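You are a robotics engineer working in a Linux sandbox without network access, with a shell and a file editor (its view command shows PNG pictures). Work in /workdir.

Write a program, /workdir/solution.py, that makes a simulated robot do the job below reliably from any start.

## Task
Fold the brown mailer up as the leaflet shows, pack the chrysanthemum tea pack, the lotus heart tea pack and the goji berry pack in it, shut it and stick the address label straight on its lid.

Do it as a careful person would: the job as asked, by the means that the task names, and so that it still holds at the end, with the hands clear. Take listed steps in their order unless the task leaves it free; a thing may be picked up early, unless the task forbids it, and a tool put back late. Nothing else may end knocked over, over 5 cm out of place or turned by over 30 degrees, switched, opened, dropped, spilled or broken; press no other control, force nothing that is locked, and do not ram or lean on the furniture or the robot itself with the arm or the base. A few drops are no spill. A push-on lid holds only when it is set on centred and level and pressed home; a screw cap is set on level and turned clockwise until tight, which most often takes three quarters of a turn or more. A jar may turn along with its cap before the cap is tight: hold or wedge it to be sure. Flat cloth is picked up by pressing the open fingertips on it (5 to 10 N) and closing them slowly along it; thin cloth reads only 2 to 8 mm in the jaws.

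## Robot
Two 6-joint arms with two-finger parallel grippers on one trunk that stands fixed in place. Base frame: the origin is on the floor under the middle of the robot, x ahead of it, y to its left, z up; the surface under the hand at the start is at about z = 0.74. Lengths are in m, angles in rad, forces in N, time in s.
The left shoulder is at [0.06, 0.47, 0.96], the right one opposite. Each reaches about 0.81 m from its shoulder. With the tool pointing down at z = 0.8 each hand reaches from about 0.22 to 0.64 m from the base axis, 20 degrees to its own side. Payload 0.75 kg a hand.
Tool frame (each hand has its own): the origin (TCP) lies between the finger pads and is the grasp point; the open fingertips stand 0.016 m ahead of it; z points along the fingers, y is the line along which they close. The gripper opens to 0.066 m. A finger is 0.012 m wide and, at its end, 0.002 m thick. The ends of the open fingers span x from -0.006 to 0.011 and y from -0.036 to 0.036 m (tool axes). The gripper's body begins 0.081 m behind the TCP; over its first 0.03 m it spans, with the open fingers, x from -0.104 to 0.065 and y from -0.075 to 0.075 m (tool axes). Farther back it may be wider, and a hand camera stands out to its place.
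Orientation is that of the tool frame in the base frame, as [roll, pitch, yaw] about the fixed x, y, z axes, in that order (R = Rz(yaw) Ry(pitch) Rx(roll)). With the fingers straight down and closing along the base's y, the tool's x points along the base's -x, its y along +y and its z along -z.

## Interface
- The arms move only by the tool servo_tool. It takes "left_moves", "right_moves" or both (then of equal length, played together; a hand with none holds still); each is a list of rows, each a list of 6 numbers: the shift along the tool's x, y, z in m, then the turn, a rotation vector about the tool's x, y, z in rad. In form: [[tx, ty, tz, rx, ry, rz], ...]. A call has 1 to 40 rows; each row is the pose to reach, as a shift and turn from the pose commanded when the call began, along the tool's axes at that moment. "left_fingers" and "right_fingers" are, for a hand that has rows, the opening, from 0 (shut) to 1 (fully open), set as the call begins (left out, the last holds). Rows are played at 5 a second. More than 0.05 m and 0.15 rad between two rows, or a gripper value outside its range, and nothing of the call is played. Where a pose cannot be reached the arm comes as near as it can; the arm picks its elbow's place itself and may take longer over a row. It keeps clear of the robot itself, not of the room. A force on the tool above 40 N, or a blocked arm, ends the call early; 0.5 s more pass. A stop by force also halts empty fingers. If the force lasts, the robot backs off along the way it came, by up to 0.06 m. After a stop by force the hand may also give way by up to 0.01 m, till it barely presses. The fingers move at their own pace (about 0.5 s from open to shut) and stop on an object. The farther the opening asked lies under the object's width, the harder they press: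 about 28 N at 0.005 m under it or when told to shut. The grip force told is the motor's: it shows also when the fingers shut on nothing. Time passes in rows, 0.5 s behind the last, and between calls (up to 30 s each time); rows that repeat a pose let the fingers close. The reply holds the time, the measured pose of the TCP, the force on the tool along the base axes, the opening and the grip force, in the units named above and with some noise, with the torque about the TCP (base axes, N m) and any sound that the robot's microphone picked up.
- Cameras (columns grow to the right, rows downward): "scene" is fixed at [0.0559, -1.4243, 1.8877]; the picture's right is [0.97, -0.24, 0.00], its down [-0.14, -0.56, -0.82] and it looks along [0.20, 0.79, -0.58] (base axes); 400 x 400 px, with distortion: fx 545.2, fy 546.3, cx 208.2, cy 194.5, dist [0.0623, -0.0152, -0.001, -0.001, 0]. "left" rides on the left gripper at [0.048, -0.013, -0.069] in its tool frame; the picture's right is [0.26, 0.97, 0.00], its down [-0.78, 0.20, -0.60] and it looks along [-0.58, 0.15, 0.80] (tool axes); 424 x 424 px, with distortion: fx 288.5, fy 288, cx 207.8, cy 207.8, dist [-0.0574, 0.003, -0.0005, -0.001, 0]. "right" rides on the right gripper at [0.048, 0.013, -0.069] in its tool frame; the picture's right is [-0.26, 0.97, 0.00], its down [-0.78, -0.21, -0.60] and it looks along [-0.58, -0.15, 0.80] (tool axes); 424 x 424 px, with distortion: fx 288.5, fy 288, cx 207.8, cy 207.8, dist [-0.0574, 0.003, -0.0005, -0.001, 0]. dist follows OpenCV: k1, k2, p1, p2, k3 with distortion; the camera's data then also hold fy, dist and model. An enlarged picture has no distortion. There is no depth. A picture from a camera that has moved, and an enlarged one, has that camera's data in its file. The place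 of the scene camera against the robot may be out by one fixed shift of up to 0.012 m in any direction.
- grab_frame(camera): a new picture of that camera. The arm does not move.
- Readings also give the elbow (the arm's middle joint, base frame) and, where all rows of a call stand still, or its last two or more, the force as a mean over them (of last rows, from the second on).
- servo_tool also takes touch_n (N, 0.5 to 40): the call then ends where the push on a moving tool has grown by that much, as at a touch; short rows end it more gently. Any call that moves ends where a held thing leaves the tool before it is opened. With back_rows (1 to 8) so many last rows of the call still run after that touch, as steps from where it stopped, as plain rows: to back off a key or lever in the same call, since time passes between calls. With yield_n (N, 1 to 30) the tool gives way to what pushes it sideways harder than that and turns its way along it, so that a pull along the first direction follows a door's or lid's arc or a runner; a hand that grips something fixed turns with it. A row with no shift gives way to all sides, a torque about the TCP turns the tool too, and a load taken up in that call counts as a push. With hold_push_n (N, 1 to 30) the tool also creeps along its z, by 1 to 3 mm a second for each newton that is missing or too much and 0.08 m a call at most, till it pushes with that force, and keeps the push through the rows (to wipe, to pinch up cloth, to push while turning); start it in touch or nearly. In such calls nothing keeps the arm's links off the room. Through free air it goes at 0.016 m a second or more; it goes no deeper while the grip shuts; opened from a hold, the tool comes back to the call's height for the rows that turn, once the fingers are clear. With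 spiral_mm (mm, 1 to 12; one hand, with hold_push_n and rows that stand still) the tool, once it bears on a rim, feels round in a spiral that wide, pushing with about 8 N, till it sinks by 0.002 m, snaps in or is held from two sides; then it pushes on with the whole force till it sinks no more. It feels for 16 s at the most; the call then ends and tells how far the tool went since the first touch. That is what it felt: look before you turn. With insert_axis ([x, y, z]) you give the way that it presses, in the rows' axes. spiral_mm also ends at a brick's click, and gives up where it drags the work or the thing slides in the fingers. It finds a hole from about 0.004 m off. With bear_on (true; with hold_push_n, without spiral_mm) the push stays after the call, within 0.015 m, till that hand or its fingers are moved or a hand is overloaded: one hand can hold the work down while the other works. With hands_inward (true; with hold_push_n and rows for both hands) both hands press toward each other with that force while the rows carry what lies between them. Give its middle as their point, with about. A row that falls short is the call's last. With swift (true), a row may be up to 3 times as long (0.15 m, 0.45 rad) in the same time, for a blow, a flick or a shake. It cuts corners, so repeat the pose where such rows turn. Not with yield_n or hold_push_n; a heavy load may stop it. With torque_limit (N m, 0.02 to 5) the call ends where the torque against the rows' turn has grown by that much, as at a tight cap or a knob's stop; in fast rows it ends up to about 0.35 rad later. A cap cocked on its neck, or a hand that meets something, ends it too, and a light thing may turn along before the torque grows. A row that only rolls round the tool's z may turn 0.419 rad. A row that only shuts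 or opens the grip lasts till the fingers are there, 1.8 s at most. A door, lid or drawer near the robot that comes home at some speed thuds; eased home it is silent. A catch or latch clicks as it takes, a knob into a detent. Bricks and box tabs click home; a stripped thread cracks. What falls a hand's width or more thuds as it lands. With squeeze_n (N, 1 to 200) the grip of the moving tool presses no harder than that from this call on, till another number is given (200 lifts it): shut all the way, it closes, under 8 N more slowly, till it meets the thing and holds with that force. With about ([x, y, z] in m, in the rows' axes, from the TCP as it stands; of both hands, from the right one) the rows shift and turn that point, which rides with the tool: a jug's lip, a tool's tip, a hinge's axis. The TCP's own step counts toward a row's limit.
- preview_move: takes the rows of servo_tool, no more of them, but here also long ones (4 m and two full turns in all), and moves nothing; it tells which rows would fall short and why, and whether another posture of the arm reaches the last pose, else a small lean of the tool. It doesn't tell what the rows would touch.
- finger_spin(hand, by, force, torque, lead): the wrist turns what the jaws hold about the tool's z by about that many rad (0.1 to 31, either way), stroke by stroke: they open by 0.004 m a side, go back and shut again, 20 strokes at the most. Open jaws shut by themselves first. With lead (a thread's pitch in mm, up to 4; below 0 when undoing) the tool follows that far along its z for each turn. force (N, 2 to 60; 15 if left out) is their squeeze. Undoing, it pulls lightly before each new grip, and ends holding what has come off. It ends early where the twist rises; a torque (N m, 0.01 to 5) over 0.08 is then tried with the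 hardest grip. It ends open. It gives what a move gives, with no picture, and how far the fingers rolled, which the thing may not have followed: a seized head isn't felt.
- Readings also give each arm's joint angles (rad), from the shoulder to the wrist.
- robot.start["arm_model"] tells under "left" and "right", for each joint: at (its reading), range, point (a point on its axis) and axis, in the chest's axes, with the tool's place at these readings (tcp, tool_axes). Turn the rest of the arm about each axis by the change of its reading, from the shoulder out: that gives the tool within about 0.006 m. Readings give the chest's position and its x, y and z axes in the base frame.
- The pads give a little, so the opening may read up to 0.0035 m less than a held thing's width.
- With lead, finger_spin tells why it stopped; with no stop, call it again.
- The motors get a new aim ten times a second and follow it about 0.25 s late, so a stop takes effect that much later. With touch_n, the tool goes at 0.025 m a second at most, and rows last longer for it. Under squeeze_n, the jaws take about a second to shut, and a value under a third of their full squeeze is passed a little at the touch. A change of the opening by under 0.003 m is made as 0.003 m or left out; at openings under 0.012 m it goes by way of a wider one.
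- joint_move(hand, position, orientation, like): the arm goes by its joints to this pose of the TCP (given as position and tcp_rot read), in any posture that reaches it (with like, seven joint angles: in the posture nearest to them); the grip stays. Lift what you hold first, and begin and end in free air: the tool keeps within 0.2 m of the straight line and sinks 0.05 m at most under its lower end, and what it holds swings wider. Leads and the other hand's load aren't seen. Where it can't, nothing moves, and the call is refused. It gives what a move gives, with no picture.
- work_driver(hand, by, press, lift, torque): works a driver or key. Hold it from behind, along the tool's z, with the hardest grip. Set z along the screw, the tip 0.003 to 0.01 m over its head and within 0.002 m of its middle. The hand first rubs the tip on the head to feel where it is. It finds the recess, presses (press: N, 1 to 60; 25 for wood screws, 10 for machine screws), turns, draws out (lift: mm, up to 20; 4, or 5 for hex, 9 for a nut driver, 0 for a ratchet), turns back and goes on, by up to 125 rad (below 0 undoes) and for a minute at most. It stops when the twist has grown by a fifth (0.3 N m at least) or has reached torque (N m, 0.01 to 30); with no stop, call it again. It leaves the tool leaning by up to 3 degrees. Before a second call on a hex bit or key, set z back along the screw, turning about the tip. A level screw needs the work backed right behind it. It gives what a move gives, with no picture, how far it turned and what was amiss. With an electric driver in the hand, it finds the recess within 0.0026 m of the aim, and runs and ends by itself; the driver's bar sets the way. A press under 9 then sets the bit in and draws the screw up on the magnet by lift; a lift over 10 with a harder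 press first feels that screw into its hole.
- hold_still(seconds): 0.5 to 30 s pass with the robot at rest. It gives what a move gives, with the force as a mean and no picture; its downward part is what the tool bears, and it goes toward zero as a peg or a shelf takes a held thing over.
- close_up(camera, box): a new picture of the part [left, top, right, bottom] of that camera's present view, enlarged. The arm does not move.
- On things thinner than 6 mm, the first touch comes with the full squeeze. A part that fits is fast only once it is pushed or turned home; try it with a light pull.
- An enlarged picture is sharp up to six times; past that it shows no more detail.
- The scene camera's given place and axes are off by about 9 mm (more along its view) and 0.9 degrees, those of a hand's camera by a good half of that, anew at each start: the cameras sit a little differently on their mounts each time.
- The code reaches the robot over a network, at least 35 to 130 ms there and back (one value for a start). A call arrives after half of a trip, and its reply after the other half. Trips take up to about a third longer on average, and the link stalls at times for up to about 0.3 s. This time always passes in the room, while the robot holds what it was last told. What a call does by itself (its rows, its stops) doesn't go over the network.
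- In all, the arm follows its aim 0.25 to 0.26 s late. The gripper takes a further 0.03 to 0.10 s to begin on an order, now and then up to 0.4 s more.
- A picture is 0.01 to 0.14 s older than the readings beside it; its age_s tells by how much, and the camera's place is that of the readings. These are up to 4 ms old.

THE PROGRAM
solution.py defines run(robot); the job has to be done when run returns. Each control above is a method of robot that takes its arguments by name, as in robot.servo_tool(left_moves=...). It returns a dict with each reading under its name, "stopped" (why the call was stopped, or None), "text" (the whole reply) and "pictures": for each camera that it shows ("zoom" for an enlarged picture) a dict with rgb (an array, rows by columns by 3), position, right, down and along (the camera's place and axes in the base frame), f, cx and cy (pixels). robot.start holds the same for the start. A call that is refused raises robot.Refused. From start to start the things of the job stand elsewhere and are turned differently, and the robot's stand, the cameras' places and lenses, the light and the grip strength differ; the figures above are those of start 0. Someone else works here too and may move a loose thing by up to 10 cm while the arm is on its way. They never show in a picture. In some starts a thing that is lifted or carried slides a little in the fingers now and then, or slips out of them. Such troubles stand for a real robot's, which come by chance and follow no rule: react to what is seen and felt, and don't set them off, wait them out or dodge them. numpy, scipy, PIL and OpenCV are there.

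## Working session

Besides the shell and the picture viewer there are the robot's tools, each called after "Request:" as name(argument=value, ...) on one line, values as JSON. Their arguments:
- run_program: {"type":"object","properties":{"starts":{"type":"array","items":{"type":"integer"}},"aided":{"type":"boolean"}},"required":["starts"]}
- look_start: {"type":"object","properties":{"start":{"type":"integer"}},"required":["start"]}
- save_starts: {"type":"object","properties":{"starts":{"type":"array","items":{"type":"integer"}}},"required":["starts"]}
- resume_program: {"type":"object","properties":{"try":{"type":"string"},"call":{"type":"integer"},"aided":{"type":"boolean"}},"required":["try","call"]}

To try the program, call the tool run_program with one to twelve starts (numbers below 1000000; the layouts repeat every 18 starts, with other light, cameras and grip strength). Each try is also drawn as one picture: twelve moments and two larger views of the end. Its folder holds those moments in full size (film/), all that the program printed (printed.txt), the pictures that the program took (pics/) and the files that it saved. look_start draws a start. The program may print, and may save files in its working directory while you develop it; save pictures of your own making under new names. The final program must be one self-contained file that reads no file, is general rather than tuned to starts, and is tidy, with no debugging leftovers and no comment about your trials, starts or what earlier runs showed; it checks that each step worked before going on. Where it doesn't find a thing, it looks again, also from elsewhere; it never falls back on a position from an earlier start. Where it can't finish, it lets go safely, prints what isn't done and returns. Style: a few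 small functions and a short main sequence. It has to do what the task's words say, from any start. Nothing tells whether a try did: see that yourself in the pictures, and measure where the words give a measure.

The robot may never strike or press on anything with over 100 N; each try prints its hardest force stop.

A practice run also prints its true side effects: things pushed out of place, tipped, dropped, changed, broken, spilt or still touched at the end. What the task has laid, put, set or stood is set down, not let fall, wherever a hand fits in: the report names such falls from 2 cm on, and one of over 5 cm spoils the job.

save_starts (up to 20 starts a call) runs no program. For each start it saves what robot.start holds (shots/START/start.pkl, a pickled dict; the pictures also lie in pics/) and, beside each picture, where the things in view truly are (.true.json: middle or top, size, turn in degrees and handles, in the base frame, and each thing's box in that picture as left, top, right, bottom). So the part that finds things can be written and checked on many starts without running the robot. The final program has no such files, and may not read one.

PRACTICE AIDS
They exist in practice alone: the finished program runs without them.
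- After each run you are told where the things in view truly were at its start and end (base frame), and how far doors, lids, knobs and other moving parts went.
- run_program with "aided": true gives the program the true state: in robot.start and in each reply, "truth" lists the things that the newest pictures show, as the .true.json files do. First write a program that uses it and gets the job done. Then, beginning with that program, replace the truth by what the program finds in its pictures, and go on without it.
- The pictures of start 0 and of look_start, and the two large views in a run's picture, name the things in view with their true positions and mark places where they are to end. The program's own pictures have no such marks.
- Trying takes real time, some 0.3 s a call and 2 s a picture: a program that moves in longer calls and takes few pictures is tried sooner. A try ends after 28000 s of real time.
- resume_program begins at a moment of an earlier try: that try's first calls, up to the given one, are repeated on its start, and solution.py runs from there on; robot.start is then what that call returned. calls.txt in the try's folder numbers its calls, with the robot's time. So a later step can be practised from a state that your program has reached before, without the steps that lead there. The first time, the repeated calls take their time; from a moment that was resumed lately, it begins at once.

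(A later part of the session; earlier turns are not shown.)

```bash
cd /workdir && cat dev/core.py dev/model.py
```

```text
import numpy as np, cv2
from scipy.spatial.transform import Rotation as Ro
SIDE={'left':1,'right':-1}
OTHER={'left':'right','right':'left'}
inv=np.linalg.inv; norm=np.linalg.norm; rad=np.radians; deg=np.degrees
def Rz(a): c,s=np.cos(a),np.sin(a); return np.array([[c,-s,0],[s,c,0],[0,0,1.]])
def Ry(a): c,s=np.cos(a),np.sin(a); return np.array([[c,0,s],[0,1,0],[-s,0,c]])
def Rx(a): c,s=np.cos(a),np.sin(a); return np.array([[1,0,0],[0,c,-s],[0,s,c]])
def T(R=np.eye(3),p=(0,0,0)):
    M=np.eye(4); M[:3,:3]=R; M[:3,3]=p; return M
def expT(x): return T(cv2.Rodrigues(np.array(x[3:],float))[0],x[:3])
def logT(M): return np.r_[M[:3,3],Ro.from_matrix(M[:3,:3]).as_rotvec()]
def app(M,P): return np.asarray(P)@M[:3,:3].T+M[:3,3]
def unit(v): v=np.array(v,float); return v/norm(v)
def tool(z,x):
    z=unit(z); x=np.array(x,float); x=unit(x-z*(x@z)); return np.column_stack([x,np.cross(z,x),z])
def elev(az,el): return np.array([np.cos(rad(az))*np.cos(rad(el)),np.sin(rad(az))*np.cos(rad(el)),-np.sin(rad(el))])
def interp(A,B,ds=0.02,da=0.12,n=None):
    rv=logT(inv(A)@B)[3:]; d=B[:3,3]-A[:3,3]
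    if n is None: n=max(1,int(np.ceil(max(norm(d)/ds,norm(rv)/da))))
    return [T(A[:3,:3]@cv2.Rodrigues(rv*k/n)[0],A[:3,3]+d*k/n) for k in range(1,n+1)]
LIM=np.array([[-3.054,3.054],[-1.815,1.2217],[0.035,3.1067],[-3.054,3.054],[-1.8326,2.199],[-3.054,3.054]])
def chain(hand,q):
    s=-SIDE[hand]; B=Rz(s*q[0]); sh=np.array([0.06,-s*0.47,0.96]); el=sh+B@Ry(q[1])@[0.0595,0,0.3]; F=B@Ry(q[1]+q[2]); w=el+F@[0,0,0.3]
    R=F@Rz(s*q[3])@Ry(q[4])@Rz(s*q[5])
    return T(R,w+0.1998*R[:,2]),sh,el,w
def fk(hand,q): return chain(hand,q)[0]
def ik(hand,M,near=None):
    s=-SIDE[hand]; R=M[:3,:3]; w=M[:3,3]-0.1998*R[:,2]-[0.06,-s*0.47,0.96]
    a=np.arctan2(w[1],w[0]); L=np.hypot(0.0595,0.3); b=np.arctan2(0.0595,0.3); c=(w@w-L*L-0.09)/(2*L*0.3)
    if abs(c)>1: return None
    e=np.arccos(c); q1=np.arctan2(np.hypot(w[0],w[1]),w[2])-np.arctan2(0.3*np.sin(e),L+0.3*np.cos(e))-b
    W=(Rz(a)@Ry(q1+e+b)).T@R
    Q=[np.array([s*a,q1,e+b,s*np.arctan2(g*W[1,2],g*W[0,2]),g*np.arccos(np.clip(W[2,2],-1,1)),s*np.arctan2(g*W[2,1],-g*W[2,0])]) for g in (1,-1)]
    if near is None: return Q[0]
    return min((near+(q-near+np.pi)%(2*np.pi)-np.pi for q in Q),key=lambda q:np.abs(q-near).sum())
def okq(q,m=0.05): return q is not None and (q>LIM[:,0]+m).all() and (q<LIM[:,1]-m).all()
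def gravity(h,q):
    M,sh,el,w=chain(h,q); d=Rz(-SIDE[h]*q[0])[:,0]
    return 9.81*((0.6*(el-sh)+0.75*((el+w)/2-sh)+0.9*(w+0.1*M[:3,2]-sh))@d)
def friction(h,q):
    g=gravity(h,q); return np.array([2.,5+1.4*g,8,1.5,3,2.5])/1000,np.array([0,2.6*g-10,0,0,0,0])/1000
class Unreachable(Exception): pass
class Stopped(Exception): pass
DOWN=tool([0,0,-1],[-1,0,0])
STIFF=np.array([160,260,400,70,110,20.]); TIP=np.array([0.003,0,0.0155]); NONE=np.zeros(3)
def jac(h,q):
    t=app(fk(h,q),TIP); return np.array([(app(fk(h,q+1e-6*d),TIP)-t)/1e-6 for d in np.eye(6)]).T
class Rig:
    def __init__(s,robot):
        s.robot=robot; s.last=robot.start
        s.off={h:np.zeros(6) for h in SIDE}; s.mount={}; s.lag={h:np.zeros((2,6)) for h in SIDE}; s.way={h:np.zeros(6) for h in SIDE}
        s.cmd={h:T(DOWN,s.read(h)[:3,3]) for h in SIDE}; s.aim={h:s.readq(h) for h in SIDE}; s.push={h:NONE for h in SIDE}
    def call(s,name,**k):
        r=getattr(s.robot,name)(**k)
        if 'left_position' in r: s.last=r
        return r
    def read(s,h): return T(Ro.from_euler('xyz',s.last[h+'_tcp_rot']).as_matrix(),s.last[h+'_position'])
    def readq(s,h):
        q=np.delete(s.last[h+'_joint angles'],2); p=ik(h,s.read(h),q)
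        return p if p is not None and np.abs(p-q).max()<0.02 else q
    def q(s,h): return s.readq(h)+s.off[h]
    def pose(s,h): return fk(h,s.q(h))
    def goal(s,h): return fk(h,s.aim[h]+s.off[h])
    def here(s,h): return [(s.aim[h]+s.off[h],s.push[h])]
    def playq(s,paths,**k):
        n=max(map(len,paths.values())); cmds={}; aims={}
        for h,p in paths.items():
            cmds[h]=[]; aims[h]=[]; a=s.aim[h]; way=s.way[h]; p0=s.push[h]
            for q,push in list(p)+[p[-1]]*(n-len(p)):
                J=jac(h,q); q=q-s.off[h]; way=np.clip(way+(q-a+J.T@(push-p0)/STIFF*0.15)/0.003,-1,1); a=q; p0=push; F,sag=friction(h,q)
                lag=s.lag[h]; cmds[h].append(fk(h,q+J.T@push/STIFF+F*way-sag+lag[0]*(1-way)/2+lag[1]*(1+way)/2)); aims[h].append((a,way,push))
        rows=[]; at=dict(s.cmd)
        for i in range(n):
            m=max(len(interp(at[h],cmds[h][i],0.048,0.145)) for h in paths); parts={h:interp(at[h],cmds[h][i],n=m) for h in paths}
            rows+=[(i,{h:parts[h][j] for h in paths}) for j in range(m)]; at=rows[-1][1]
        for i in range(0,len(rows),40):
            part=rows[i:i+40]
            r=s.call('servo_tool',**k,**{h+'_moves':[logT(inv(s.cmd[h])@c[h]).tolist() for _,c in part] for h in paths})
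            for h in paths: s.cmd[h]=part[-1][1][h]; s.aim[h],s.way[h],s.push[h]=aims[h][part[-1][0]]
            if r['stopped']:
                s.say('STOP',r['stopped'])
                for h in paths: s.cmd[h]=s.read(h); s.aim[h]=s.readq(h); s.way[h]=np.zeros(6); s.push[h]=NONE
                if 'left the tool' not in r['stopped']: raise Stopped(r['stopped'])
                row=int(r['stopped'].split('row ')[1].split()[0]); j=part[min(row,len(part))-1][0]
                return s.playq({h:list(p[min(j,len(p)-1):]) for h,p in paths.items()},**k)
        return True
    def line(s,h,goals,ds=0.025,da=0.12):
        A=s.goal(h); q,F=s.here(h)[0]; out=[]
        for B in goals if isinstance(goals,list) else [goals]:
            B,G=B if isinstance(B,tuple) else (B,NONE); G=np.array(G,float); n=max(len(interp(A,B,ds,da)),int(np.ceil(norm(G-F)/6)))
            for i,M in enumerate(interp(A,B,n=n)):
                q=ik(h,M,q)
                if q is None or not okq(q-s.off[h],0.0): raise Unreachable(f'{h} {M[:3,3]} {q}')
                out.append((q,F+(G-F)*(i+1)/n))
            A=B; F=G
        return out
    def swing(s,h,goals,ds=0.04,da=0.135):
        qa=s.aim[h]+s.off[h]; out=[]
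        for G in goals if isinstance(goals,list) else [goals]:
            qb=ik(h,G) if G.ndim==2 else G
            if not okq(qb,0.0): raise Unreachable(f'{h} {G} {qb}')
            Q=np.linspace(qa,qb,41); P=[fk(h,q) for q in Q]; cost=np.cumsum([0]+[max(norm(d[:3])/ds,norm(d[3:])/da) for d in (logT(inv(a)@b) for a,b in zip(P,P[1:]))])
            n=max(1,int(np.ceil(cost[-1]))); out+=[(qa+(qb-qa)*t,NONE) for t in np.interp(np.arange(1,n+1)/n*cost[-1],cost,np.linspace(0,1,41))]; qa=qb
        return out
    def go(s,ds=0.025,da=0.12,**k): return s.playq({h:s.line(h,k.pop(h),ds,da) for h in SIDE if h in k},**k)
    def fly(s,**k): return s.playq({h:s.swing(h,k.pop(h)) for h in SIDE if h in k},**k)
    def grip(s,n=2,**k): return s.playq({h:s.here(h)*n for h in k},**{h+'_fingers':w for h,w in k.items()})
    def trim(s,*hands,n=4,tol=0.0012):
        for i in range(n):
            todo=[h for h in hands if norm(s.pose(h)[:3,3]-s.goal(h)[:3,3])>tol]
            if not todo: break
            for h in todo:
                e=s.aim[h]-s.readq(h); way=s.way[h]
                for k,d in enumerate((-1,1)): s.lag[h][k]=np.clip(s.lag[h][k]+e*(way*d>0.9)*[1,1,1,0.5,1,0.5],-0.02,0.02)
                s.way[h]=np.where((e*way<0.9*np.abs(e))&(np.abs(e)>[.002,.002,.002,.01,.003,.02]),np.sign(e),way)
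            s.playq({h:s.here(h) for h in todo})
    def ease(s,*hands):
        for h in hands: s.way[h]=np.zeros(6)
        s.playq({h:s.here(h) for h in hands})
    def sync(s,h):
        M=s.read(h); p=M[:3,3].round(4); r=Ro.from_matrix(M[:3,:3]).as_euler('xyz').round(3)
        s.call('joint_move',hand=h,position=p.tolist(),orientation=r.tolist()); s.cmd[h]=T(Ro.from_euler('xyz',r).as_matrix(),p); s.aim[h]=ik(h,s.cmd[h],s.readq(h)); s.way[h]=np.zeros(6)
    def pic(s,cam): return s.call('grab_frame',camera=cam)['pictures'][cam]
    def say(s,*a): pass
# ---- vision
def camT(c): return T(Ro.from_matrix(np.column_stack([c['right'],c['down'],c['along']])).as_matrix(),c['position'])
def proj(c,Pc):
    x=Pc[...,0]/Pc[...,2]; y=Pc[...,1]/Pc[...,2]
    if 'dist' in c:
        k1,k2,p1,p2,k3=c['dist']; r=np.minimum(x*x+y*y,2.); g=1+k1*r+k2*r*r+k3*r**3
        x,y=x*g+2*p1*x*y+p2*(r+2*x*x),y*g+p1*(r+2*y*y)+2*p2*x*y
    return np.stack([c['cx']+c['f']*x,c['cy']+c.get('fy',c['f'])*y],-1)
HALF=[(-113,0),(-115,6.5),(-119,10),(-124,11),(-124,95),(-122,96),(-120.3,124.3),(-106,150),(-66.5,150),(-62.6,146),None,
 (-60.4,152),(-60.4,163.4),None,(-56.3,165),(-53.3,233.5),(-43,233.5),None,(-19.3,233.5),(19.3,233.5),None,(43,233.5),(53.3,233.5),(56.3,165),None,(60.4,163.4),(60.4,152),None,
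 (62.6,146),(66.5,150),(106,150),(120.3,124.3),(121.7,102),None,(128.2,96.5),(131.7,105),(138,114),(148,124.3),(162,135),(174.6,142.8),(211.7,142.8),(232,87.6),None,(240,82.5),(275,82.5),(282.3,81),(290.4,75.8),(295,69),(297.3,60),(297.3,0),None,
 (18.5,89.2),(43.5,89.2),(43.5,94.2),(18.5,94.2),(18.5,89.2),None,(-43.5,89.2),(-18.5,89.2),(-18.5,94.2),(-43.5,94.2),(-43.5,89.2)]
def outline(step=4):
    P=[];N=[];K=[]
    for i,(a,b) in enumerate(zip(HALF,HALF[1:])):
        if a is None or b is None: continue
        a=np.array(a,float);b=np.array(b,float);L=np.linalg.norm(b-a);n=max(1,int(L/step)); d=(b-a)/L
        for t in (np.arange(n)+.5)/n:
            for s in (1,-1):
                p=a+t*(b-a); P.append([p[0]/1000,s*p[1]/1000,0.003]); N.append([-d[1],s*d[0],0]); K.append(i>=len(HALF)-11)
    return np.array(P),np.array(N),np.array(K)
OP,ON,OK=outline()
def samp(im,p): p=p.astype(np.float32); return cv2.remap(im,p[...,0],p[...,1],cv2.INTER_LINEAR,borderMode=cv2.BORDER_REPLICATE)
def feat(c):
    f=c['rgb'].astype(np.float32); return f[...,0]*0.7+f[...,1]*0.3-f[...,2], f.max(2)
def fitcam(c,CB,sig=(0.01,)*3+(0.06,)*3,coarse=40,mask=None):
    F,V=feat(c); F=cv2.GaussianBlur(F,(0,0),0.7); H,W=F.shape; CB0=CB.copy(); sig=np.array(sig)
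    def pts(CB):
        Pc=app(CB,OP); p=proj(c,Pc); t=proj(c,app(CB,OP+1e-4*np.cross(ON,[0,0,1])))-p; n=np.stack([-t[:,1],t[:,0]],1); n/=np.linalg.norm(n,axis=1)[:,None]+1e-12
        n*=np.sign(((proj(c,app(CB,OP+1e-4*ON))-p)*n).sum(1))[:,None]
        ok=(Pc[:,2]>0.03)&(np.abs(Pc[:,:2]/Pc[:,2:]).max(1)<1)&(p>3).all(1)&(p<W-4).all(1)
        return p,n,ok
    if coarse:
        G=cv2.GaussianBlur(F,(0,0),2.5); gx=cv2.Sobel(G,-1,1,0)/8; gy=cv2.Sobel(G,-1,0,1)/8; g=np.hypot(gx,gy); k=(cv2.erode(V,np.ones((9,9)))>25)/(g+2); gx*=k;gy*=k
        best=(-1,)
        d=np.stack(np.meshgrid(np.arange(-coarse,coarse+1,2),np.arange(-coarse,coarse+1,2)),-1).reshape(-1,2)
        for rz in np.arange(-0.09,0.091,0.03):
            M=T(Rz(rz))@CB; p,n,ok=pts(M); ok&=~OK
            if ok.sum()<10: continue
            q=p[ok][None]+d[:,None]; s=-(samp(gx,q)*n[ok,0]+samp(gy,q)*n[ok,1]).sum(1); i=s.argmax()
            if s[i]>best[0]: best=(s[i],T(Ry(d[i,0]/c['f']*0.85)@Rx(-d[i,1]/c['f']*0.85))@M)
        if best[0]>0: CB=best[1]
    for rng in [12,10,8,6,4,3,3,2.5,2.5]:
        p,n,ok=pts(CB)
        if rng>4: ok&=~OK
        if ok.sum()<10: return None
        s=np.arange(-rng-1,rng+1.01,0.5); q=p[ok,None]+n[ok,None]*s[None,:,None]; f=samp(F,q); g=f[:,:-4]-f[:,4:]; s=s[2:-2]
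        i=np.clip((g*np.exp(-0.3*(s/rng)**2)).argmax(1),1,len(s)-2); r=np.arange(len(i)); a,b_,d=g[r,i-1],g[r,i],g[r,i+1]
        off=s[i]+0.25*np.clip((a-d)/(a-2*b_+d-1e-6),-2,2); e=p[ok]+n[ok]*off[:,None]
        w=np.clip((b_-5)/10,0,1)*(samp(V,(e+n[ok]*7)[None])[0]>35)
        for it in range(2):
            p0=proj(c,app(CB,OP[ok])); res=((e-p0)*n[ok]).sum(1)
            J=np.stack([((proj(c,app(expT(1e-5*np.eye(6)[k])@CB,OP[ok]))-p0)*n[ok]).sum(1)/1e-5 for k in range(6)],1)
            ww=w/(1+(res/(rng/5))**2)**2/1.0**2; x0=logT(CB@inv(CB0)); A=J.T@(J*ww[:,None])+np.diag(1/sig**2)
            CB=expT(np.linalg.solve(A,J.T@(ww*res)-x0/sig**2))@CB
    good=(w>0.5)&(np.abs(res)<1)
    return dict(CB=CB,n=int(good.sum()),of=int((w>0.5).sum()),rms=np.sqrt(np.mean(res[good]**2)),info=A,P=OP[ok][good],e=e[good],nn=n[ok][good])

def finger_edges(w):
    out=[]; t=np.linspace(0.12,0.9,10)[:,None]
    for s in (1,-1):
        A=np.array([0.008,s*(w/2+0.002),0.0155]); Ai=np.array([0.008,s*w/2,0.0155]); Bi=np.array([-0.0018,s*w/2,0.0155]); mid=np.array([0.003,s*(w/2+0.003),0])
        out+=[(a+t*(b-a),mid) for a,b in [(A,A+0.035*np.array([0.198,s*0.442,-1])),(Ai,Bi),(Bi,Bi+0.04*np.array([-0.364,s*0.101,-1]))]]
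    return out
def fit_fingers(pics,X,w):
    """camera mount from the outline of the open fingers; returns mount and information"""
    c=pics[0]; V=cv2.GaussianBlur(np.mean([p['rgb'].mean(2) for p in pics],0).astype(np.float32),(0,0),0.7); E=finger_edges(w); P=np.vstack([e for e,m in E]); x=np.zeros(6)
    prior=np.diag(1/np.array([.005]*3+[.012]*3)**2); at=lambda x,P:proj(c,app(inv(X@expT(x)),P))
    for rng in [45,30,20,12,6,4,3]:
        p=at(x,P); N=[]
        for e,m in E:
            a=at(x,e); d=a[-1]-a[0]; n=unit([-d[1],d[0]]); N+=[n*np.sign(n@(a[0]-at(x,m)))]*len(e)
        N=np.array(N); s=np.arange(-rng,rng+.1,.25); f=samp(V,p[:,None]+N[:,None]*s[None,:,None]); g=(f[:,8:]-f[:,:-8])*(f[:,:-8]<90)
        off=s[4:-4][g.argmax(1)]; w=(g.max(1)>15)&(p>3).all(1)&(p<V.shape[0]-4).all(1)
        J=np.stack([((at(x+1e-5*d,P)-p)*N).sum(1)/1e-5 for d in np.eye(6)],1); dx=np.zeros(6)
        for it in range(5):
            ww=w/(1+((off-J@dx)/(rng/5))**2)/(1+rng/5)**2; A=J.T@(J*ww[:,None]); dx=np.linalg.solve(A+prior,J.T@(ww*off)-prior@x)
        x=x+dx
    return X@expT(x),A
def nominal_mount(h):
    s=SIDE[h]; return T(Ro.from_matrix([[0.256*s,-0.7758,-0.5767],[0.9667,0.2055*s,0.1525*s],[0,-0.5966,0.8026]]).as_matrix(),[0.0478,-0.0127*s,-0.0696])
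def planar(x): return T(Rz(x[2]),[x[0],x[1],0])
def solve_calibration(views,fingers,B0):
    sig=np.r_[.05,.05,.2,np.tile([.015,.005,.008,.025,.04,.02,.005,.005,.005,.012,.012,.012],2)]; x=np.zeros(27); at={'left':3,'right':15}
    def errors(x):
        out=[]
        for h,q,f in views:
            o=at[h]; out.append(logT(inv(fk(h,q+x[o:o+6])@nominal_mount(h)@expT(x[o+6:o+12]))@B0@planar(x)@inv(f['CB'])))
        return out+[logT(inv(fingers[h][0])@nominal_mount(h)@expT(x[at[h]+6:at[h]+12])) for h in SIDE]
    W=[inv(inv(f['info'])*0.3+np.diag([2e-7]*3+[2e-6]*3)) for h,q,f in views]+[fingers[h][1] for h in SIDE]
    for it in range(7):
        e=np.array(errors(x))
        if it<3: J=np.stack([(np.array(errors(x+1e-5*d))-e)/1e-5 for d in np.eye(27)],2)
        A=np.diag(1/sig**2); g=-x/sig**2; chi=[a@w@a for a,w in zip(e,W)]
        for a,j,w,c in zip(e,J,W,chi): w=w/(1+c/15*(it>1)); A+=j.T@w@j; g-=j.T@w@a
        x+=np.linalg.solve(A,g)
    return B0@planar(x),{h:x[at[h]:at[h]+6] for h in SIDE},{h:nominal_mount(h)@expT(x[at[h]+6:at[h]+12]) for h in SIDE},np.array(chi)
LOOKS=[((0.30,-0.14,1.02),150,68,180),((0.34,-0.17,0.91),140,45,180),((0.38,-0.17,0.91),160,45,270),((0.29,-0.29,0.89),90,48,240),((0.35,-0.13,0.93),80,80,210),((0.33,-0.15,0.92),350,52,330)]
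def mirror(M,h): 
    if h=='right': return M
    S=np.diag([1.,-1,1,1]); return S@M@S
def calibrate(g,B0):
    views=[]; pics={h:[] for h in SIDE}
    for p,az,el,a in LOOKS:
        M=T(tool(elev(az,el),elev(a,0)),p); g.fly(left=mirror(M,'left'),right=M,left_fingers=1,right_fingers=1); g.call('hold_still',seconds=0.5)
        for h in SIDE:
            c=g.pic(h); pics[h].append(c); f=fitcam(c,inv(camT(c))@B0)
            g.say('view',h,f and (f['n'],f['of']))
            if f and f['n']>60 and f['n']>0.85*f['of']: views.append((h,g.readq(h),f))
    fingers={h:fit_fingers(pics[h],nominal_mount(h),g.last[h+'_width']) for h in SIDE}
    B,g.off,g.mount,chi=solve_calibration(views,fingers,B0); g.say('calib',chi.round(0),g.off,logT(inv(B0)@B))
    return B
# ---- mailer model (mm in the flat blank; u toward the lid, v to the left)
def both(half): return half+[(u,-v) for u,v in half[::-1]]
PANELS={'base':(None,None,None,both([(-59,98.2),(59,98.2)])),
 'front':('base',(-59,0),(-1,0),both([(-113,0.1),(-115,6.5),(-119,10),(-124,11),(-124,95),(-59,95)])),
 'back':('base',(59,0),(1,0),both([(59,95),(124,95)])),
 'lid':('back',(124,0),(1,0),both([(124,87),(238.7,87)])),
 'tuck':('lid',(238.7,0),(1,0),both([(238.7,82.5),(275,82.5),(282.3,81),(290.4,75.8),(295,69),(297.3,60)]))}
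for s_,n_ in ((1,'L'),(-1,'R')):
    ear=[(62.6,95),(62.6,146),(66.5,150),(106,150),(120.3,124.3),(122,95)]
    for name,parent,v,shape in [('fear','front',95,[(-u,v) for u,v in ear[::-1]]),('bear','back',95,ear),
        ('wing','lid',87,[(126.5,87),(128.2,96.5),(131.7,105),(138,114),(148,124.3),(162,135),(174.6,142.8),(211.7,142.8),(232,87)]),
        ('outer','base',98.2,[(-60.4,98.2),(-60.4,163.4),(60.4,163.4),(60.4,98.2)]),('top','outer'+n_,163.4,[(-56.4,163.4),(-56.1,170.2),(56.1,170.2),(56.4,163.4)]),
        ('inner','top'+n_,170.2,[(-56.1,170.2),(-53.3,233.5),(53.3,233.5),(56.1,170.2)])]:
        PANELS[name+n_]=(parent,(0,s_*v),(0,s_),[(a,s_*b) for a,b in shape[::s_]])
HINGES=list(PANELS)[1:]
def frames(angles):
    F={'base':np.eye(4)}
    for name in HINGES:
        parent,at,out,_=PANELS[name]; R=cv2.Rodrigues(np.array([out[1],-out[0],0.])*rad(angles.get(name,0)))[0]; c=np.array([*at,1.5])/1000
        F[name]=F[parent]@T(R,c-R@c)
    return F
def spot(angles,panel,u,v,z=0): return app(frames(angles)[panel],np.array([u,v,z])/1000)*1000
```

```bash
cd /workdir && cat dev/dev.py dev/steps.py dev/e.py
```

```text
# ---- development harness
import pickle, os, traceback
np.set_printoptions(precision=3,suppress=True,linewidth=220)
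class Dev(Rig):
    KEEP=None
    def __init__(s,robot):
        s.f=open('log.txt','w'); s.log=[('start',{},robot.start)]; s.truth=robot.start.get('truth'); s.n0=0; s.marks={}
        super().__init__(robot); s.scene=robot.start['pictures'].get('scene'); s.fix=np.eye(4)
    def say(s,*a): print(*a,file=s.f,flush=True)
    def call(s,name,**k):
        r=super().call(name,**k)
        if 'truth' in r: s.truth=r['truth']
        s.log.append((name,k,dict(r,state=s.last,pose={h:s.pose(h) for h in SIDE},goal={h:s.goal(h) for h in SIDE},cmd=dict(s.cmd))))
        return r
    def fly(s,**k):
        paths={h:s.swing(h,k[h]) for h in SIDE if h in k}
        if hasattr(s,'ang'):
            import sys; sys.path.insert(0,'/workdir/dev'); import plan; C=plan.cloud(s.B,s.ang); worst={}
            for i in range(max(map(len,paths.values()))):
                M={h:fk(h,paths[h][min(i,len(paths[h])-1)][0]) if h in paths else s.goal(h) for h in SIDE}; W={h:max(k.get(h+'_fingers',0)*0.066,s.last[h+'_width']) for h in SIDE}
                for h in paths:
                    for d,n in plan.gaps(s.B,s.ang,h,M[h],W[h],(M[OTHER[h]],W[OTHER[h]]),C,0):
                        if d<6 and n not in('sing','roll','reach'): worst[h[0]+'.'+n]=min(worst.get(h[0]+'.'+n,99),round(d))
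            if worst: s.say('FLY?',s.n(),worst)
        return super().fly(**k)
    def n(s): return s.n0+len(s.log)-1
    def mark(s,name):
        s.call('hold_still',seconds=0.5); s.say('MARK',name,s.n(),'t',s.last['clock'])
        d={k:v for k,v in s.__dict__.items() if k not in('robot','f','log')}; d['n0']=s.n(); pickle.dump(d,open(f'mark_{name}.pkl','wb'))
    def resume(s,run,name):
        last=s.last; s.__dict__.update(pickle.load(open(f'/workdir/runs/{run}/mark_{name}.pkl','rb'))); s.last=last
    def thing(s,n):
        for t in s.truth or []:
            if t['name']==n: return t
    def tbox(s):
        m=s.thing('brown mailer'); return s.fix@T(Rz(rad(m['yaw']+90)),[m['centre'][0],m['centre'][1],0.74])
    def zoom(s,P,half,cam='scene'):
        c=s.scene; p=app(inv(camT(c)),P); u,v=proj(c,p); h=min(half*c['f']/p[2],199); u=np.clip(u,h,399-h); v=np.clip(v,h,399-h)
        return s.call('close_up',camera=cam,box=[u-h,v-h,u+h,v+h])['pictures']['zoom']
    def st(s,tag,*hands,tip=(0.003,0,0.0155)):
        m=s.thing('brown mailer'); ab=lambda n:''.join(w[0] for w in n.split()[2:]).upper(); o=f'{tag} #{s.n()}'
        B=s.tbox() if m else s.B
        for h in hands: o+=f' {h[0]}{(app(inv(B)@s.pose(h),tip)*1000).round().astype(int)} F{np.round(s.last[h+"_ft_force"]).astype(int)}'
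        if m: o+=f" box{(logT(inv(s.B)@B)[[0,1]]*1000).round().astype(int)}{deg(logT(inv(s.B)@B)[5]):.0f} "+(f"TILT{m['tilt']} " if m['tilt'] else '')+""+s.angles()
        if 'sound' in s.last['text']: o+=' SOUND '+[l for l in s.last['text'].split('\n') if 'sound' in l][0]
        s.say(' '.join(o.split()))
    def now(s):
        A={NAMES[t['name'][13:]]:t['now'] for t in s.truth or [] if 'now' in t}; C={NAMES[t['name'][13:]]:t['centre'] for t in s.truth or [] if 'now' in t}
        B=inv(s.fix)@(s.tbox() if s.thing('brown mailer') else s.B); free=[k for k in ('back','lid','front','outerL','outerR') if k not in A and any(PANELS[c][0]==k for c in A)]
        if 'lid' in free and 'back' not in A and 'back' not in free: free.append('back')
        if free:
            mid=lambda k:(np.min(PANELS[k][3],0)+np.max(PANELS[k][3],0))/2; old=getattr(s,'ang',{})
            def res(x): F=frames({**old,**A,**dict(zip(free,x))}); return np.concatenate([app(B@F[k],np.r_[mid(k),1.5]/1000)-C[k] for k in A])*1000
            from scipy.optimize import least_squares
            A.update(zip(free,least_squares(res,[old.get(k,0)+1. for k in free]).x.round(0)))
        return A
    def see(s,*need):
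        s.ang=dict(getattr(s,'ang',{})); mid=lambda k:app(s.B,spot(s.ang,k,*np.mean(PANELS[k][3],0))/1000); got=set()
        tries=[(k,d) for d in (0.07,0.15) for k in need+('base',)]+[(None,c) for c in ('scene','right','left')]
        for k,how in tries:
            if k in got: continue
            s.pic(how) if k is None else s.zoom(mid(k),how)
            s.ang.update(s.now()); got|=set(s.now())
            if s.thing('brown mailer'): s.B=s.tbox(); got.add('base')
            if got>=set(need+('base',)): break
        else: s.say('unseen',set(need+('base',))-got)
        return s.B
    def watch(s,*ks):
        s.zoom(app(s.B,np.mean([spot(s.ang,k,*np.mean(PANELS[k][3],0)) for k in ks],0)/1000),0.05)
    def angles(s): return ' '.join(f'{k}={v:.0f}' for k,v in sorted(s.now().items()) if abs(v)>1.5)
    def begin(s):
        [s.sync(h) for h in SIDE]; B0=s.tbox(); s.B=calibrate(s,B0); s.fix=s.B@inv(B0); s.mark('cal')
def run(robot):
    g=Dev(robot)
    try: main(g)
    except Exception: g.say(traceback.format_exc())
    finally: pickle.dump(g.log,open('log.pkl','wb'))
def at(B,p,z,x,tip=(0.003,0,0.0155)):
    R=tool(z,x); return B@T(R,np.array(p)/1000-R@tip)
def variant(): return int(os.getcwd().split('start')[-1])//18
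NAMES={'front wall':'front','back wall':'back','lid':'lid','tuck flap':'tuck'}
for a_,b_ in (('left','L'),('right','R')): NAMES.update({f'{a_} {k}':v+b_ for k,v in {'front ear':'fear','back ear':'bear','outer wall':'outer','wall top':'top','inner wall':'inner','lid wing':'wing'}.items()})
# ---- steps
UP=np.array([0,0,1.]); U=np.array([1.,0,0]); V=np.array([0,1.,0]); TAG={'left':'L','right':'R'}
def place(x,y,yaw=0): return T(Rz(rad(yaw)),[x,y,0.74])
def shifted(M,d): return T(p=d)@M
def rise(g,*hands,dz=0.06): g.go(**{h:[shifted(g.goal(h),0.008*UP),shifted(g.goal(h),dz*UP)] for h in hands})
def holder(B,h,u,v,z,lean=0.6,back=0.0,x=None): return at(B,[u,SIDE[h]*v,z],[back,-SIDE[h]*lean,-1],-U if x is None else x)
def slide(g,goal,v=150):
    B=g.B; H=lambda B,h,z:tipat(B,h,[0,v,z],0,0.25,180)
    g.fly(**{h:H(B,h,110) for h in SIDE},left_fingers=0,right_fingers=0)
    g.go(**{h:H(B,h,15) for h in SIDE}); g.go(ds=0.006,**{h:[H(B,h,3),(H(B,h,3),-5*UP)] for h in SIDE}); bear(g,SIDE,13); g.st('slide',*SIDE)
    slip={h:miss(g,h)*[1,1,0] for h in SIDE}; way=interp(B,goal,0.005,0.03)
    g.go(**{h:[(H(M,h,3),g.push[h]+3*unit(H(goal,h,3)[:3,3]-H(B,h,3)[:3,3])) for M in way] for h in SIDE})
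    for _ in range(3): g.go(**{h:(g.goal(h),g.push[h]+700*(miss(g,h)*[1,1,0]-slip[h])) for h in SIDE}); g.st('slide',*SIDE)
    g.go(**{h:[H(goal,h,12),H(goal,h,110)] for h in SIDE})
    g.see(); g.say('slid',(logT(inv(goal)@g.B)[[0,1,5]]*1000).round())
def miss(g,h): return app(g.goal(h),TIP)-app(g.pose(h),TIP)
def bear(g,hands,force):
    for _ in range(6):
        short={h:force-g.last[h+'_ft_force'][2] for h in hands}; g.say('bear',short)
        if max(map(abs,short.values()))<3: break
        g.go(**{h:(g.goal(h),g.push[h]-np.clip(0.7*d,-8,10)*UP) for h,d in short.items()})
def crease(g,h,n,limit=27,steps=8):
    for _ in range(steps):
        more=min(np.clip(800*miss(g,h)@n,-4,4),limit+np.array(g.last[h+'_ft_force'])@n)
        g.go(**{h:(g.goal(h),g.push[h]+more*n)}); g.st('sink',h)
def hold(g,h,u,v,force=15,**k):
    H=lambda z:holder(g.B,h,u,v,z,**k)
    g.go(**{h:[H(80),H(15)],h+'_fingers':0}); g.go(ds=0.006,**{h:[H(5),(H(5),-6*UP)]}); bear(g,[h],force+5)
def pad(B,n,z,side,w):
    R=tool(z,np.cross(n,z)*np.sign(np.cross(n,z)@side)); tip=np.array([0.008 if R[2,0]<0 else -0.002,np.sign(R[:,1]@n)*w/2,0.0155])
    return lambda p:at(B,p,z,R[:,0],tip),tip
def prise(g,h,hinge,c,n,t,out,side,w,force,top=72,ds=0.008):
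    c=np.array(c,float); arc=lambda a:spot({hinge:a},hinge,*c)
    for stroke in range(4):
        B=g.see(hinge); a0=g.ang.get(hinge,0); g.st(f'prise {hinge} {a0}')
        if a0>25: return True
        P,tip=pad(B,n,-UP-out*n-side*t,t,w); e=arc(a0); depth=min(e[2],12); sink=-depth*(UP+(out+0.1)*n+side*t)
        g.go(**{h:[P(e+8*n+40*UP),P(e+sink+7*n+8*UP)],h+'_fingers':w/0.066}); g.trim(h)
        way=[P(e+sink+6*n),(P(e+sink+6*n),-2*UP),(P(e+sink),-2*UP),(P(e+sink),B[:3,:3]@(-force*n)-2*UP)]; g.go(ds=0.003,**{h:way}); g.st('load',h,tip=tip)
        g.go(ds=ds,**{h:[(P(arc(a)+sink),(B@frames({hinge:a})[hinge])[:3,:3]@(-force*np.interp(a,[30,60,80],[1,0.5,0.2])*n+2*UP)) for a in np.linspace(a0,top,int(top/8))[1:]]}); g.st('top',h,tip=tip)
        g.go(**{h:[P(arc(min(top,70))+sink),P(arc(min(top,70))+20*UP),P(arc(min(top,70))*[0,0,1]+c+20*UP+8*n)]})
def lift_lid(g,h):
    s=SIDE[h]; hold(g,OTHER[h],-45,15,x=-s*V); n=np.array([.94,s*.345,0]); t=np.array([-.345,s*.94,0]); c=[226.5,s*102.5,0]
    g.fly(**{h:pad(g.B,n,-UP-0.25*n-0.35*t,t,0.05)[0](c+80*UP)})
    prise(g,h,'back',c,n,t,0.25,0.35,0.05,7.5,top=98,ds=0.015); g.go(**{h:shifted(g.goal(h),[-0.05,s*0.12,0])})
def lift_front(g,h):
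    s=SIDE[h]; c=[-124,s*25,0]
    g.fly(**{h:pad(g.B,-U,-UP+0.1*U-0.03*s*V,s*V,0.066)[0](c+80*UP+60*s*V)}); press(g,OTHER[h],30,20,0,0.55,-90,27)
    prise(g,h,'front',c,-U,s*V,0.1,0.03,0.066,11,ds=0.006); g.go(**{h:shifted(g.goal(h),[0,s*0.03,0.03])})
def drag(g,h,d,force=8):
    M=g.goal(h); f=3*unit(d); F=g.push[h]
    g.go(ds=0.005,**{h:[(M,-force*UP),(shifted(M,d),-force*UP+f),(shifted(M,d),-force*UP+f),(shifted(M,d),F)]})
def dwell(g,t=5): g.call('hold_still',seconds=t)
def fold_front(g,h,top=143):
    s=SIDE[h]; B=g.see('front'); a0=g.ang['front']; tip=[0.008,0,0.0155]; R=B[:3,:3]
    edge=lambda a,d:tipat(B,h,spot({'front':a},'front',-124,40)+d*np.array([-0.22,-0.45,-1]),0,0.45,0,tip)
    face=lambda a,r:tipat(B,h,spot({'front':a},'front',-59-r,35),-0.25,0.35,0,tip); N=lambda a,f:R@frames({'front':a})['front'][:3,2]*f
    g.fly(**{h:shifted(edge(a0,-40),[-0.012,0,0]),h+'_fingers':0}); g.go(**{h:shifted(edge(a0,20),[-0.006,0,0])}); g.st('ready',h,tip=tip)
    g.go(ds=0.008,**{h:[(edge(a,np.interp(a,[a0,100],[20,10])),N(a,4)) for a in np.linspace(a0,100,6)]+[(face(a,55),N(a,f)) for a,f in ((120,5),(135,6),(top,8))]}); g.st('over',h,tip=tip)
    crease(g,h,N(top,1)); g.watch('front'); g.st('held',h,tip=tip)
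    g.go(**{h:[face(130,55),face(110,60),face(90,70),face(90,110)]}); g.see('front'); g.st('free')
def tipat(B,h,p,lu,lv,az,tip=(0.003,0,0.0155)):
    s=SIDE[h]; return at(B,np.array(p)*[1,s,1],[-lu,-s*lv,-1],elev(s*az,0),tip)
def park(g,*hands):
    g.fly(**{h:tipat(g.B,h,[-100,170,200],-0.2,0.25,135) for h in hands},**{h+'_fingers':1 for h in hands})
def look(g,*need):
    g.call('hold_still',seconds=0.5); [g.pic(h) for h in SIDE]; return g.see(*need)
def press(g,h,u,v,lu,lv,az,force,w=0,z=3):
    H=lambda z:tipat(g.B,h,[u,v,z],lu,lv,az)
    g.fly(**{h:H(110),h+'_fingers':w}); g.go(**{h:H(z+12)}); g.go(ds=0.006,**{h:[H(z+2),(H(z+2),-6*UP)]}); bear(g,[h],force); g.st('held',h)
def fold_back(g,h,top=150):
    s=SIDE[h]; o=OTHER[h]; press(g,o,0,190,0,0.45,-90,27,1); B=g.see('back','lid'); a0=g.ang['back']; lid=g.ang['lid']; R=B[:3,:3]
    edge=lambda a,d,out=4:tipat(B,h,spot({'back':a,'lid':lid},'lid',226.5+out,102.5)+d*np.array([0,-0.55,-1]),0,0.55,-90)
    N=lambda a,f:R@frames({'back':a})['back'][:3,2]*f
    g.fly(**{h:edge(a0,-30,14),h+'_fingers':0}); g.go(**{h:[edge(a0,0,18),edge(a0,25,22),edge(a0,25,10)]}); g.st('ready',h)
    K=[(60,150,108,-14,.3,.55),(80,150,105,-8,.7,.55),(95,150,98,-2,.85,.55),(110,130,80,-1,.85,.5),(125,100,55,-1,.7,.4),(136,70,30,-1,.5,.3),(top,57,20,-1,.3,.3)]
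    key=lambda a,r,v,z,lu,lv:tipat(B,h,spot({'back':a},'back',59+r,v,z),lu,lv,-90)
    g.go(ds=0.012,**{h:[(key(*k),N(k[0],(300+200*(k[0]>140))/k[1])) for k in K]})
    crease(g,h,N(top,1)); g.watch('back'); g.st('held',h)
    g.go(**{h:[key(*k) for k in [(140,55,20,-1,.3,.3),(125,55,50,-1,.7,.4),(100,60,80,-3,.85,.55),(80,90,150,-20,.7,.7),(80,150,220,-20,.5,.7)]]}); g.see('back','lid'); g.st('free'); g.zoom(app(B,[0,0,0.08]),0.2)
def leave(g,*hands): rise(g,*hands,dz=0.1); park(g,*hands)
def back_ear(g,h,top=155):
    e='bear'+TAG[h]; B=g.see('back',e); a=g.ang['back']; f0=min(0,g.ang.get(e,0))-25
    key=lambda phi,rho,r,lu=0.1,az=0:tipat(B,h,spot({'back':a,'bearL':phi},'bearL',59+r,95+rho,-4),lu,1.1,az); out=B[:3,:3]@[0,SIDE[h]*0.04,0.06]
    g.fly(**{h:shifted(key(f0,46,32),out+0.06*UP),h+'_fingers':0}); g.go(**{h:[shifted(key(f0,46,32),out),key(f0,52,50)]}); g.trim(h); g.go(**{h:key(f0,46,34)}); g.watch(e); g.st('ready',h)
    g.go(ds=0.01,**{h:[key(*k) for k in [(0,44,34),(30,42,32),(60,42,32,0),(90,42,34,-.1,10),(120,42,36,-.2,15),(top,42,38,-.35,20)]]})
    crease(g,h,(B@frames({'back':a,e:top})[e])[:3,2],steps=6); g.watch(e); g.st('held',h)
    g.go(**{h:[key(120,42,40,-.3,15),key(90,42,44,-.3,15),key(60,48,60,-.3,15),shifted(key(60,48,60,-.3,15),out+[-0.03,0,0.03])]}); g.see(e,'back'); g.st('free')
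def right_back(g,h):
    B=g.B; a=g.ang['back']; key=lambda a,v:tipat(B,h,spot({'back':a},'back',59+135,v,-5),0.3,1.1,0)
    g.go(**{h:[key(95,200),key(a-12,200),key(a-12,128)]}); g.st('ready',h); g.go(ds=0.015,**{h:[key(b,128) for b in np.linspace(a,90,4)]}); g.st('pushed',h); dwell(g,2)
    g.go(**{h:[key(70,135),key(70,200)]}); g.see('back'); g.st('free')
def front_ear(g,h):
    e='fear'+TAG[h]; B=g.see('front',e); a=g.ang['front']; f0=min(0,g.ang.get(e,0))-15; s=SIDE[h]
    key=lambda phi,rho,r,z,y,lu=-0.12:tipat(B,h,spot({'front':a,'fearL':phi},'fearL',-59-r,95+rho,z),lu,0.22,-90,(0.003,s*y/1000,0.0155))
    g.fly(**{h:key(f0,44,130,-2,22),h+'_fingers':44/66}); g.go(**{h:[key(f0,44,24,-2,22)]}); g.watch(e); g.st('ready',h)
    for k in [(0,44,24,-2),(30,42,22,-3),(60,40,24,-5),(100,40,28,-5)]: g.go(ds=0.01,**{h:key(*k,22)}); g.st(f'{k[0]}',h)
    dwell(g,2); g.go(**{h:[key(70,44,40,-5,22),key(50,48,90,-5,22)]}); g.st('half')
    g.go(**{h:[key(22,44,90,-3,-33,0),key(22,44,38,-3,-33,0)],h+'_fingers':1}); g.st('ready',h)
    for k in [(60,42,38,-5),(90,40,38,-5),(130,40,38,-4)]: g.go(ds=0.01,**{h:key(*k,-33,0)}); g.st(f'{k[0]}',h)
    wall=lambda r,w:tipat(B,h,spot({'front':a},'front',-59-r,62,0),0,0.22,-90,(0.003,s*w/2000,0.0155))
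    g.go(**{h:[wall(38,22)]*3,h+'_fingers':22/66}); dwell(g,4); g.watch(e); g.st('held',h)
    g.go(**{h:[wall(38,44),wall(110,44)],h+'_fingers':1}); g.see(e,'front'); g.st('free')
def lift_side(g,h):
    s=SIDE[h]; c=[-5,s*233.5,0]
    g.fly(**{h:pad(g.B,s*V,-UP-0.15*s*V+0.15*U,U,0.066)[0](c+110*UP)})
    prise(g,h,'outer'+TAG[h],c,s*V,U,0.15,-0.15,0.066,10,top=88,ds=0.012)
def roll_side(g,h):
    s=SIDE[h]; o,t,i=[k+TAG[h] for k in ('outer','top','inner')]; B=g.see(o,t,i); a0=g.ang[o]
    key=lambda p,w=66,lv=0.0:tipat(B,h,p,-0.17,lv,0,(0.003,s*(w/2+1)/1000,0.0155))
    on=lambda a,psi,r,z:spot({'outerL':a,'topL':psi/2,'innerL':psi/2},'innerL',-5,170.2+r,z)
    e=on(a0,0,63,0); g.go(**{h:[key(e+[0,16,25],lv=0.2),key(e+[0,16,-24],lv=0.2)],h+'_fingers':1}); g.st('ready',h)
    g.go(ds=0.012,**{h:[key(on(a,0,63,0)+[0,6,-22],lv=0.2) for a in np.linspace(a0,90,4)]}); g.watch(o,t,i); g.st('up',h)
    for psi,r,z in ((30,43,-8),(60,43,-5),(90,43,-1)): g.go(ds=0.012,**{h:key(on(90,psi,r,z),lv=0.1)}); g.watch(o,t,i); g.st(f'psi{psi}',h)
    for psi,r in ((115,48),(135,54),(155,58)):
        p=on(90,psi,r,-1); w=104-p[1]; g.go(ds=0.012,**{h:[key(p,w)]*2,h+'_fingers':w/66}); g.watch(o,t,i); g.st(f'psi{psi} w{g.last[h+"_width"]}',h)
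    g.go(**{h:[key([-5,84,9],16)]*4,h+'_fingers':0}); g.watch(o,t,i); g.st(f'shut w{g.last[h+"_width"]} {g.last[h+"_gripper_force"]}',h); g.go(**{h:[key([-5,89,9],10)]*4}); g.watch(o,t,i); g.st(f'shut w{g.last[h+"_width"]}',h); g.zoom(app(B,[0,s*0.08,0.04]),0.1); g.pic(h)
    for f in (10,6,4,3): g.go(squeeze_n=f,**{h:[(key([-5,89,9],10),-5*UP)]*4}); g.watch(o,t,i); g.st(f'sq{f} w{g.last[h+"_width"]} {g.last[h+"_gripper_force"]}',h)
    g.go(squeeze_n=200,**{h:[key([-5,89,9],10)]*2+[key([-5,89,110],10)],h+'_fingers':0.5}); g.see(o,t,i); g.st('free')
def main(g):
    g.resume('041_start3','liftL'); h='left'; roll_side(g,h); park(g,h); leave(g,'right'); look(g); g.mark('sideL')
```

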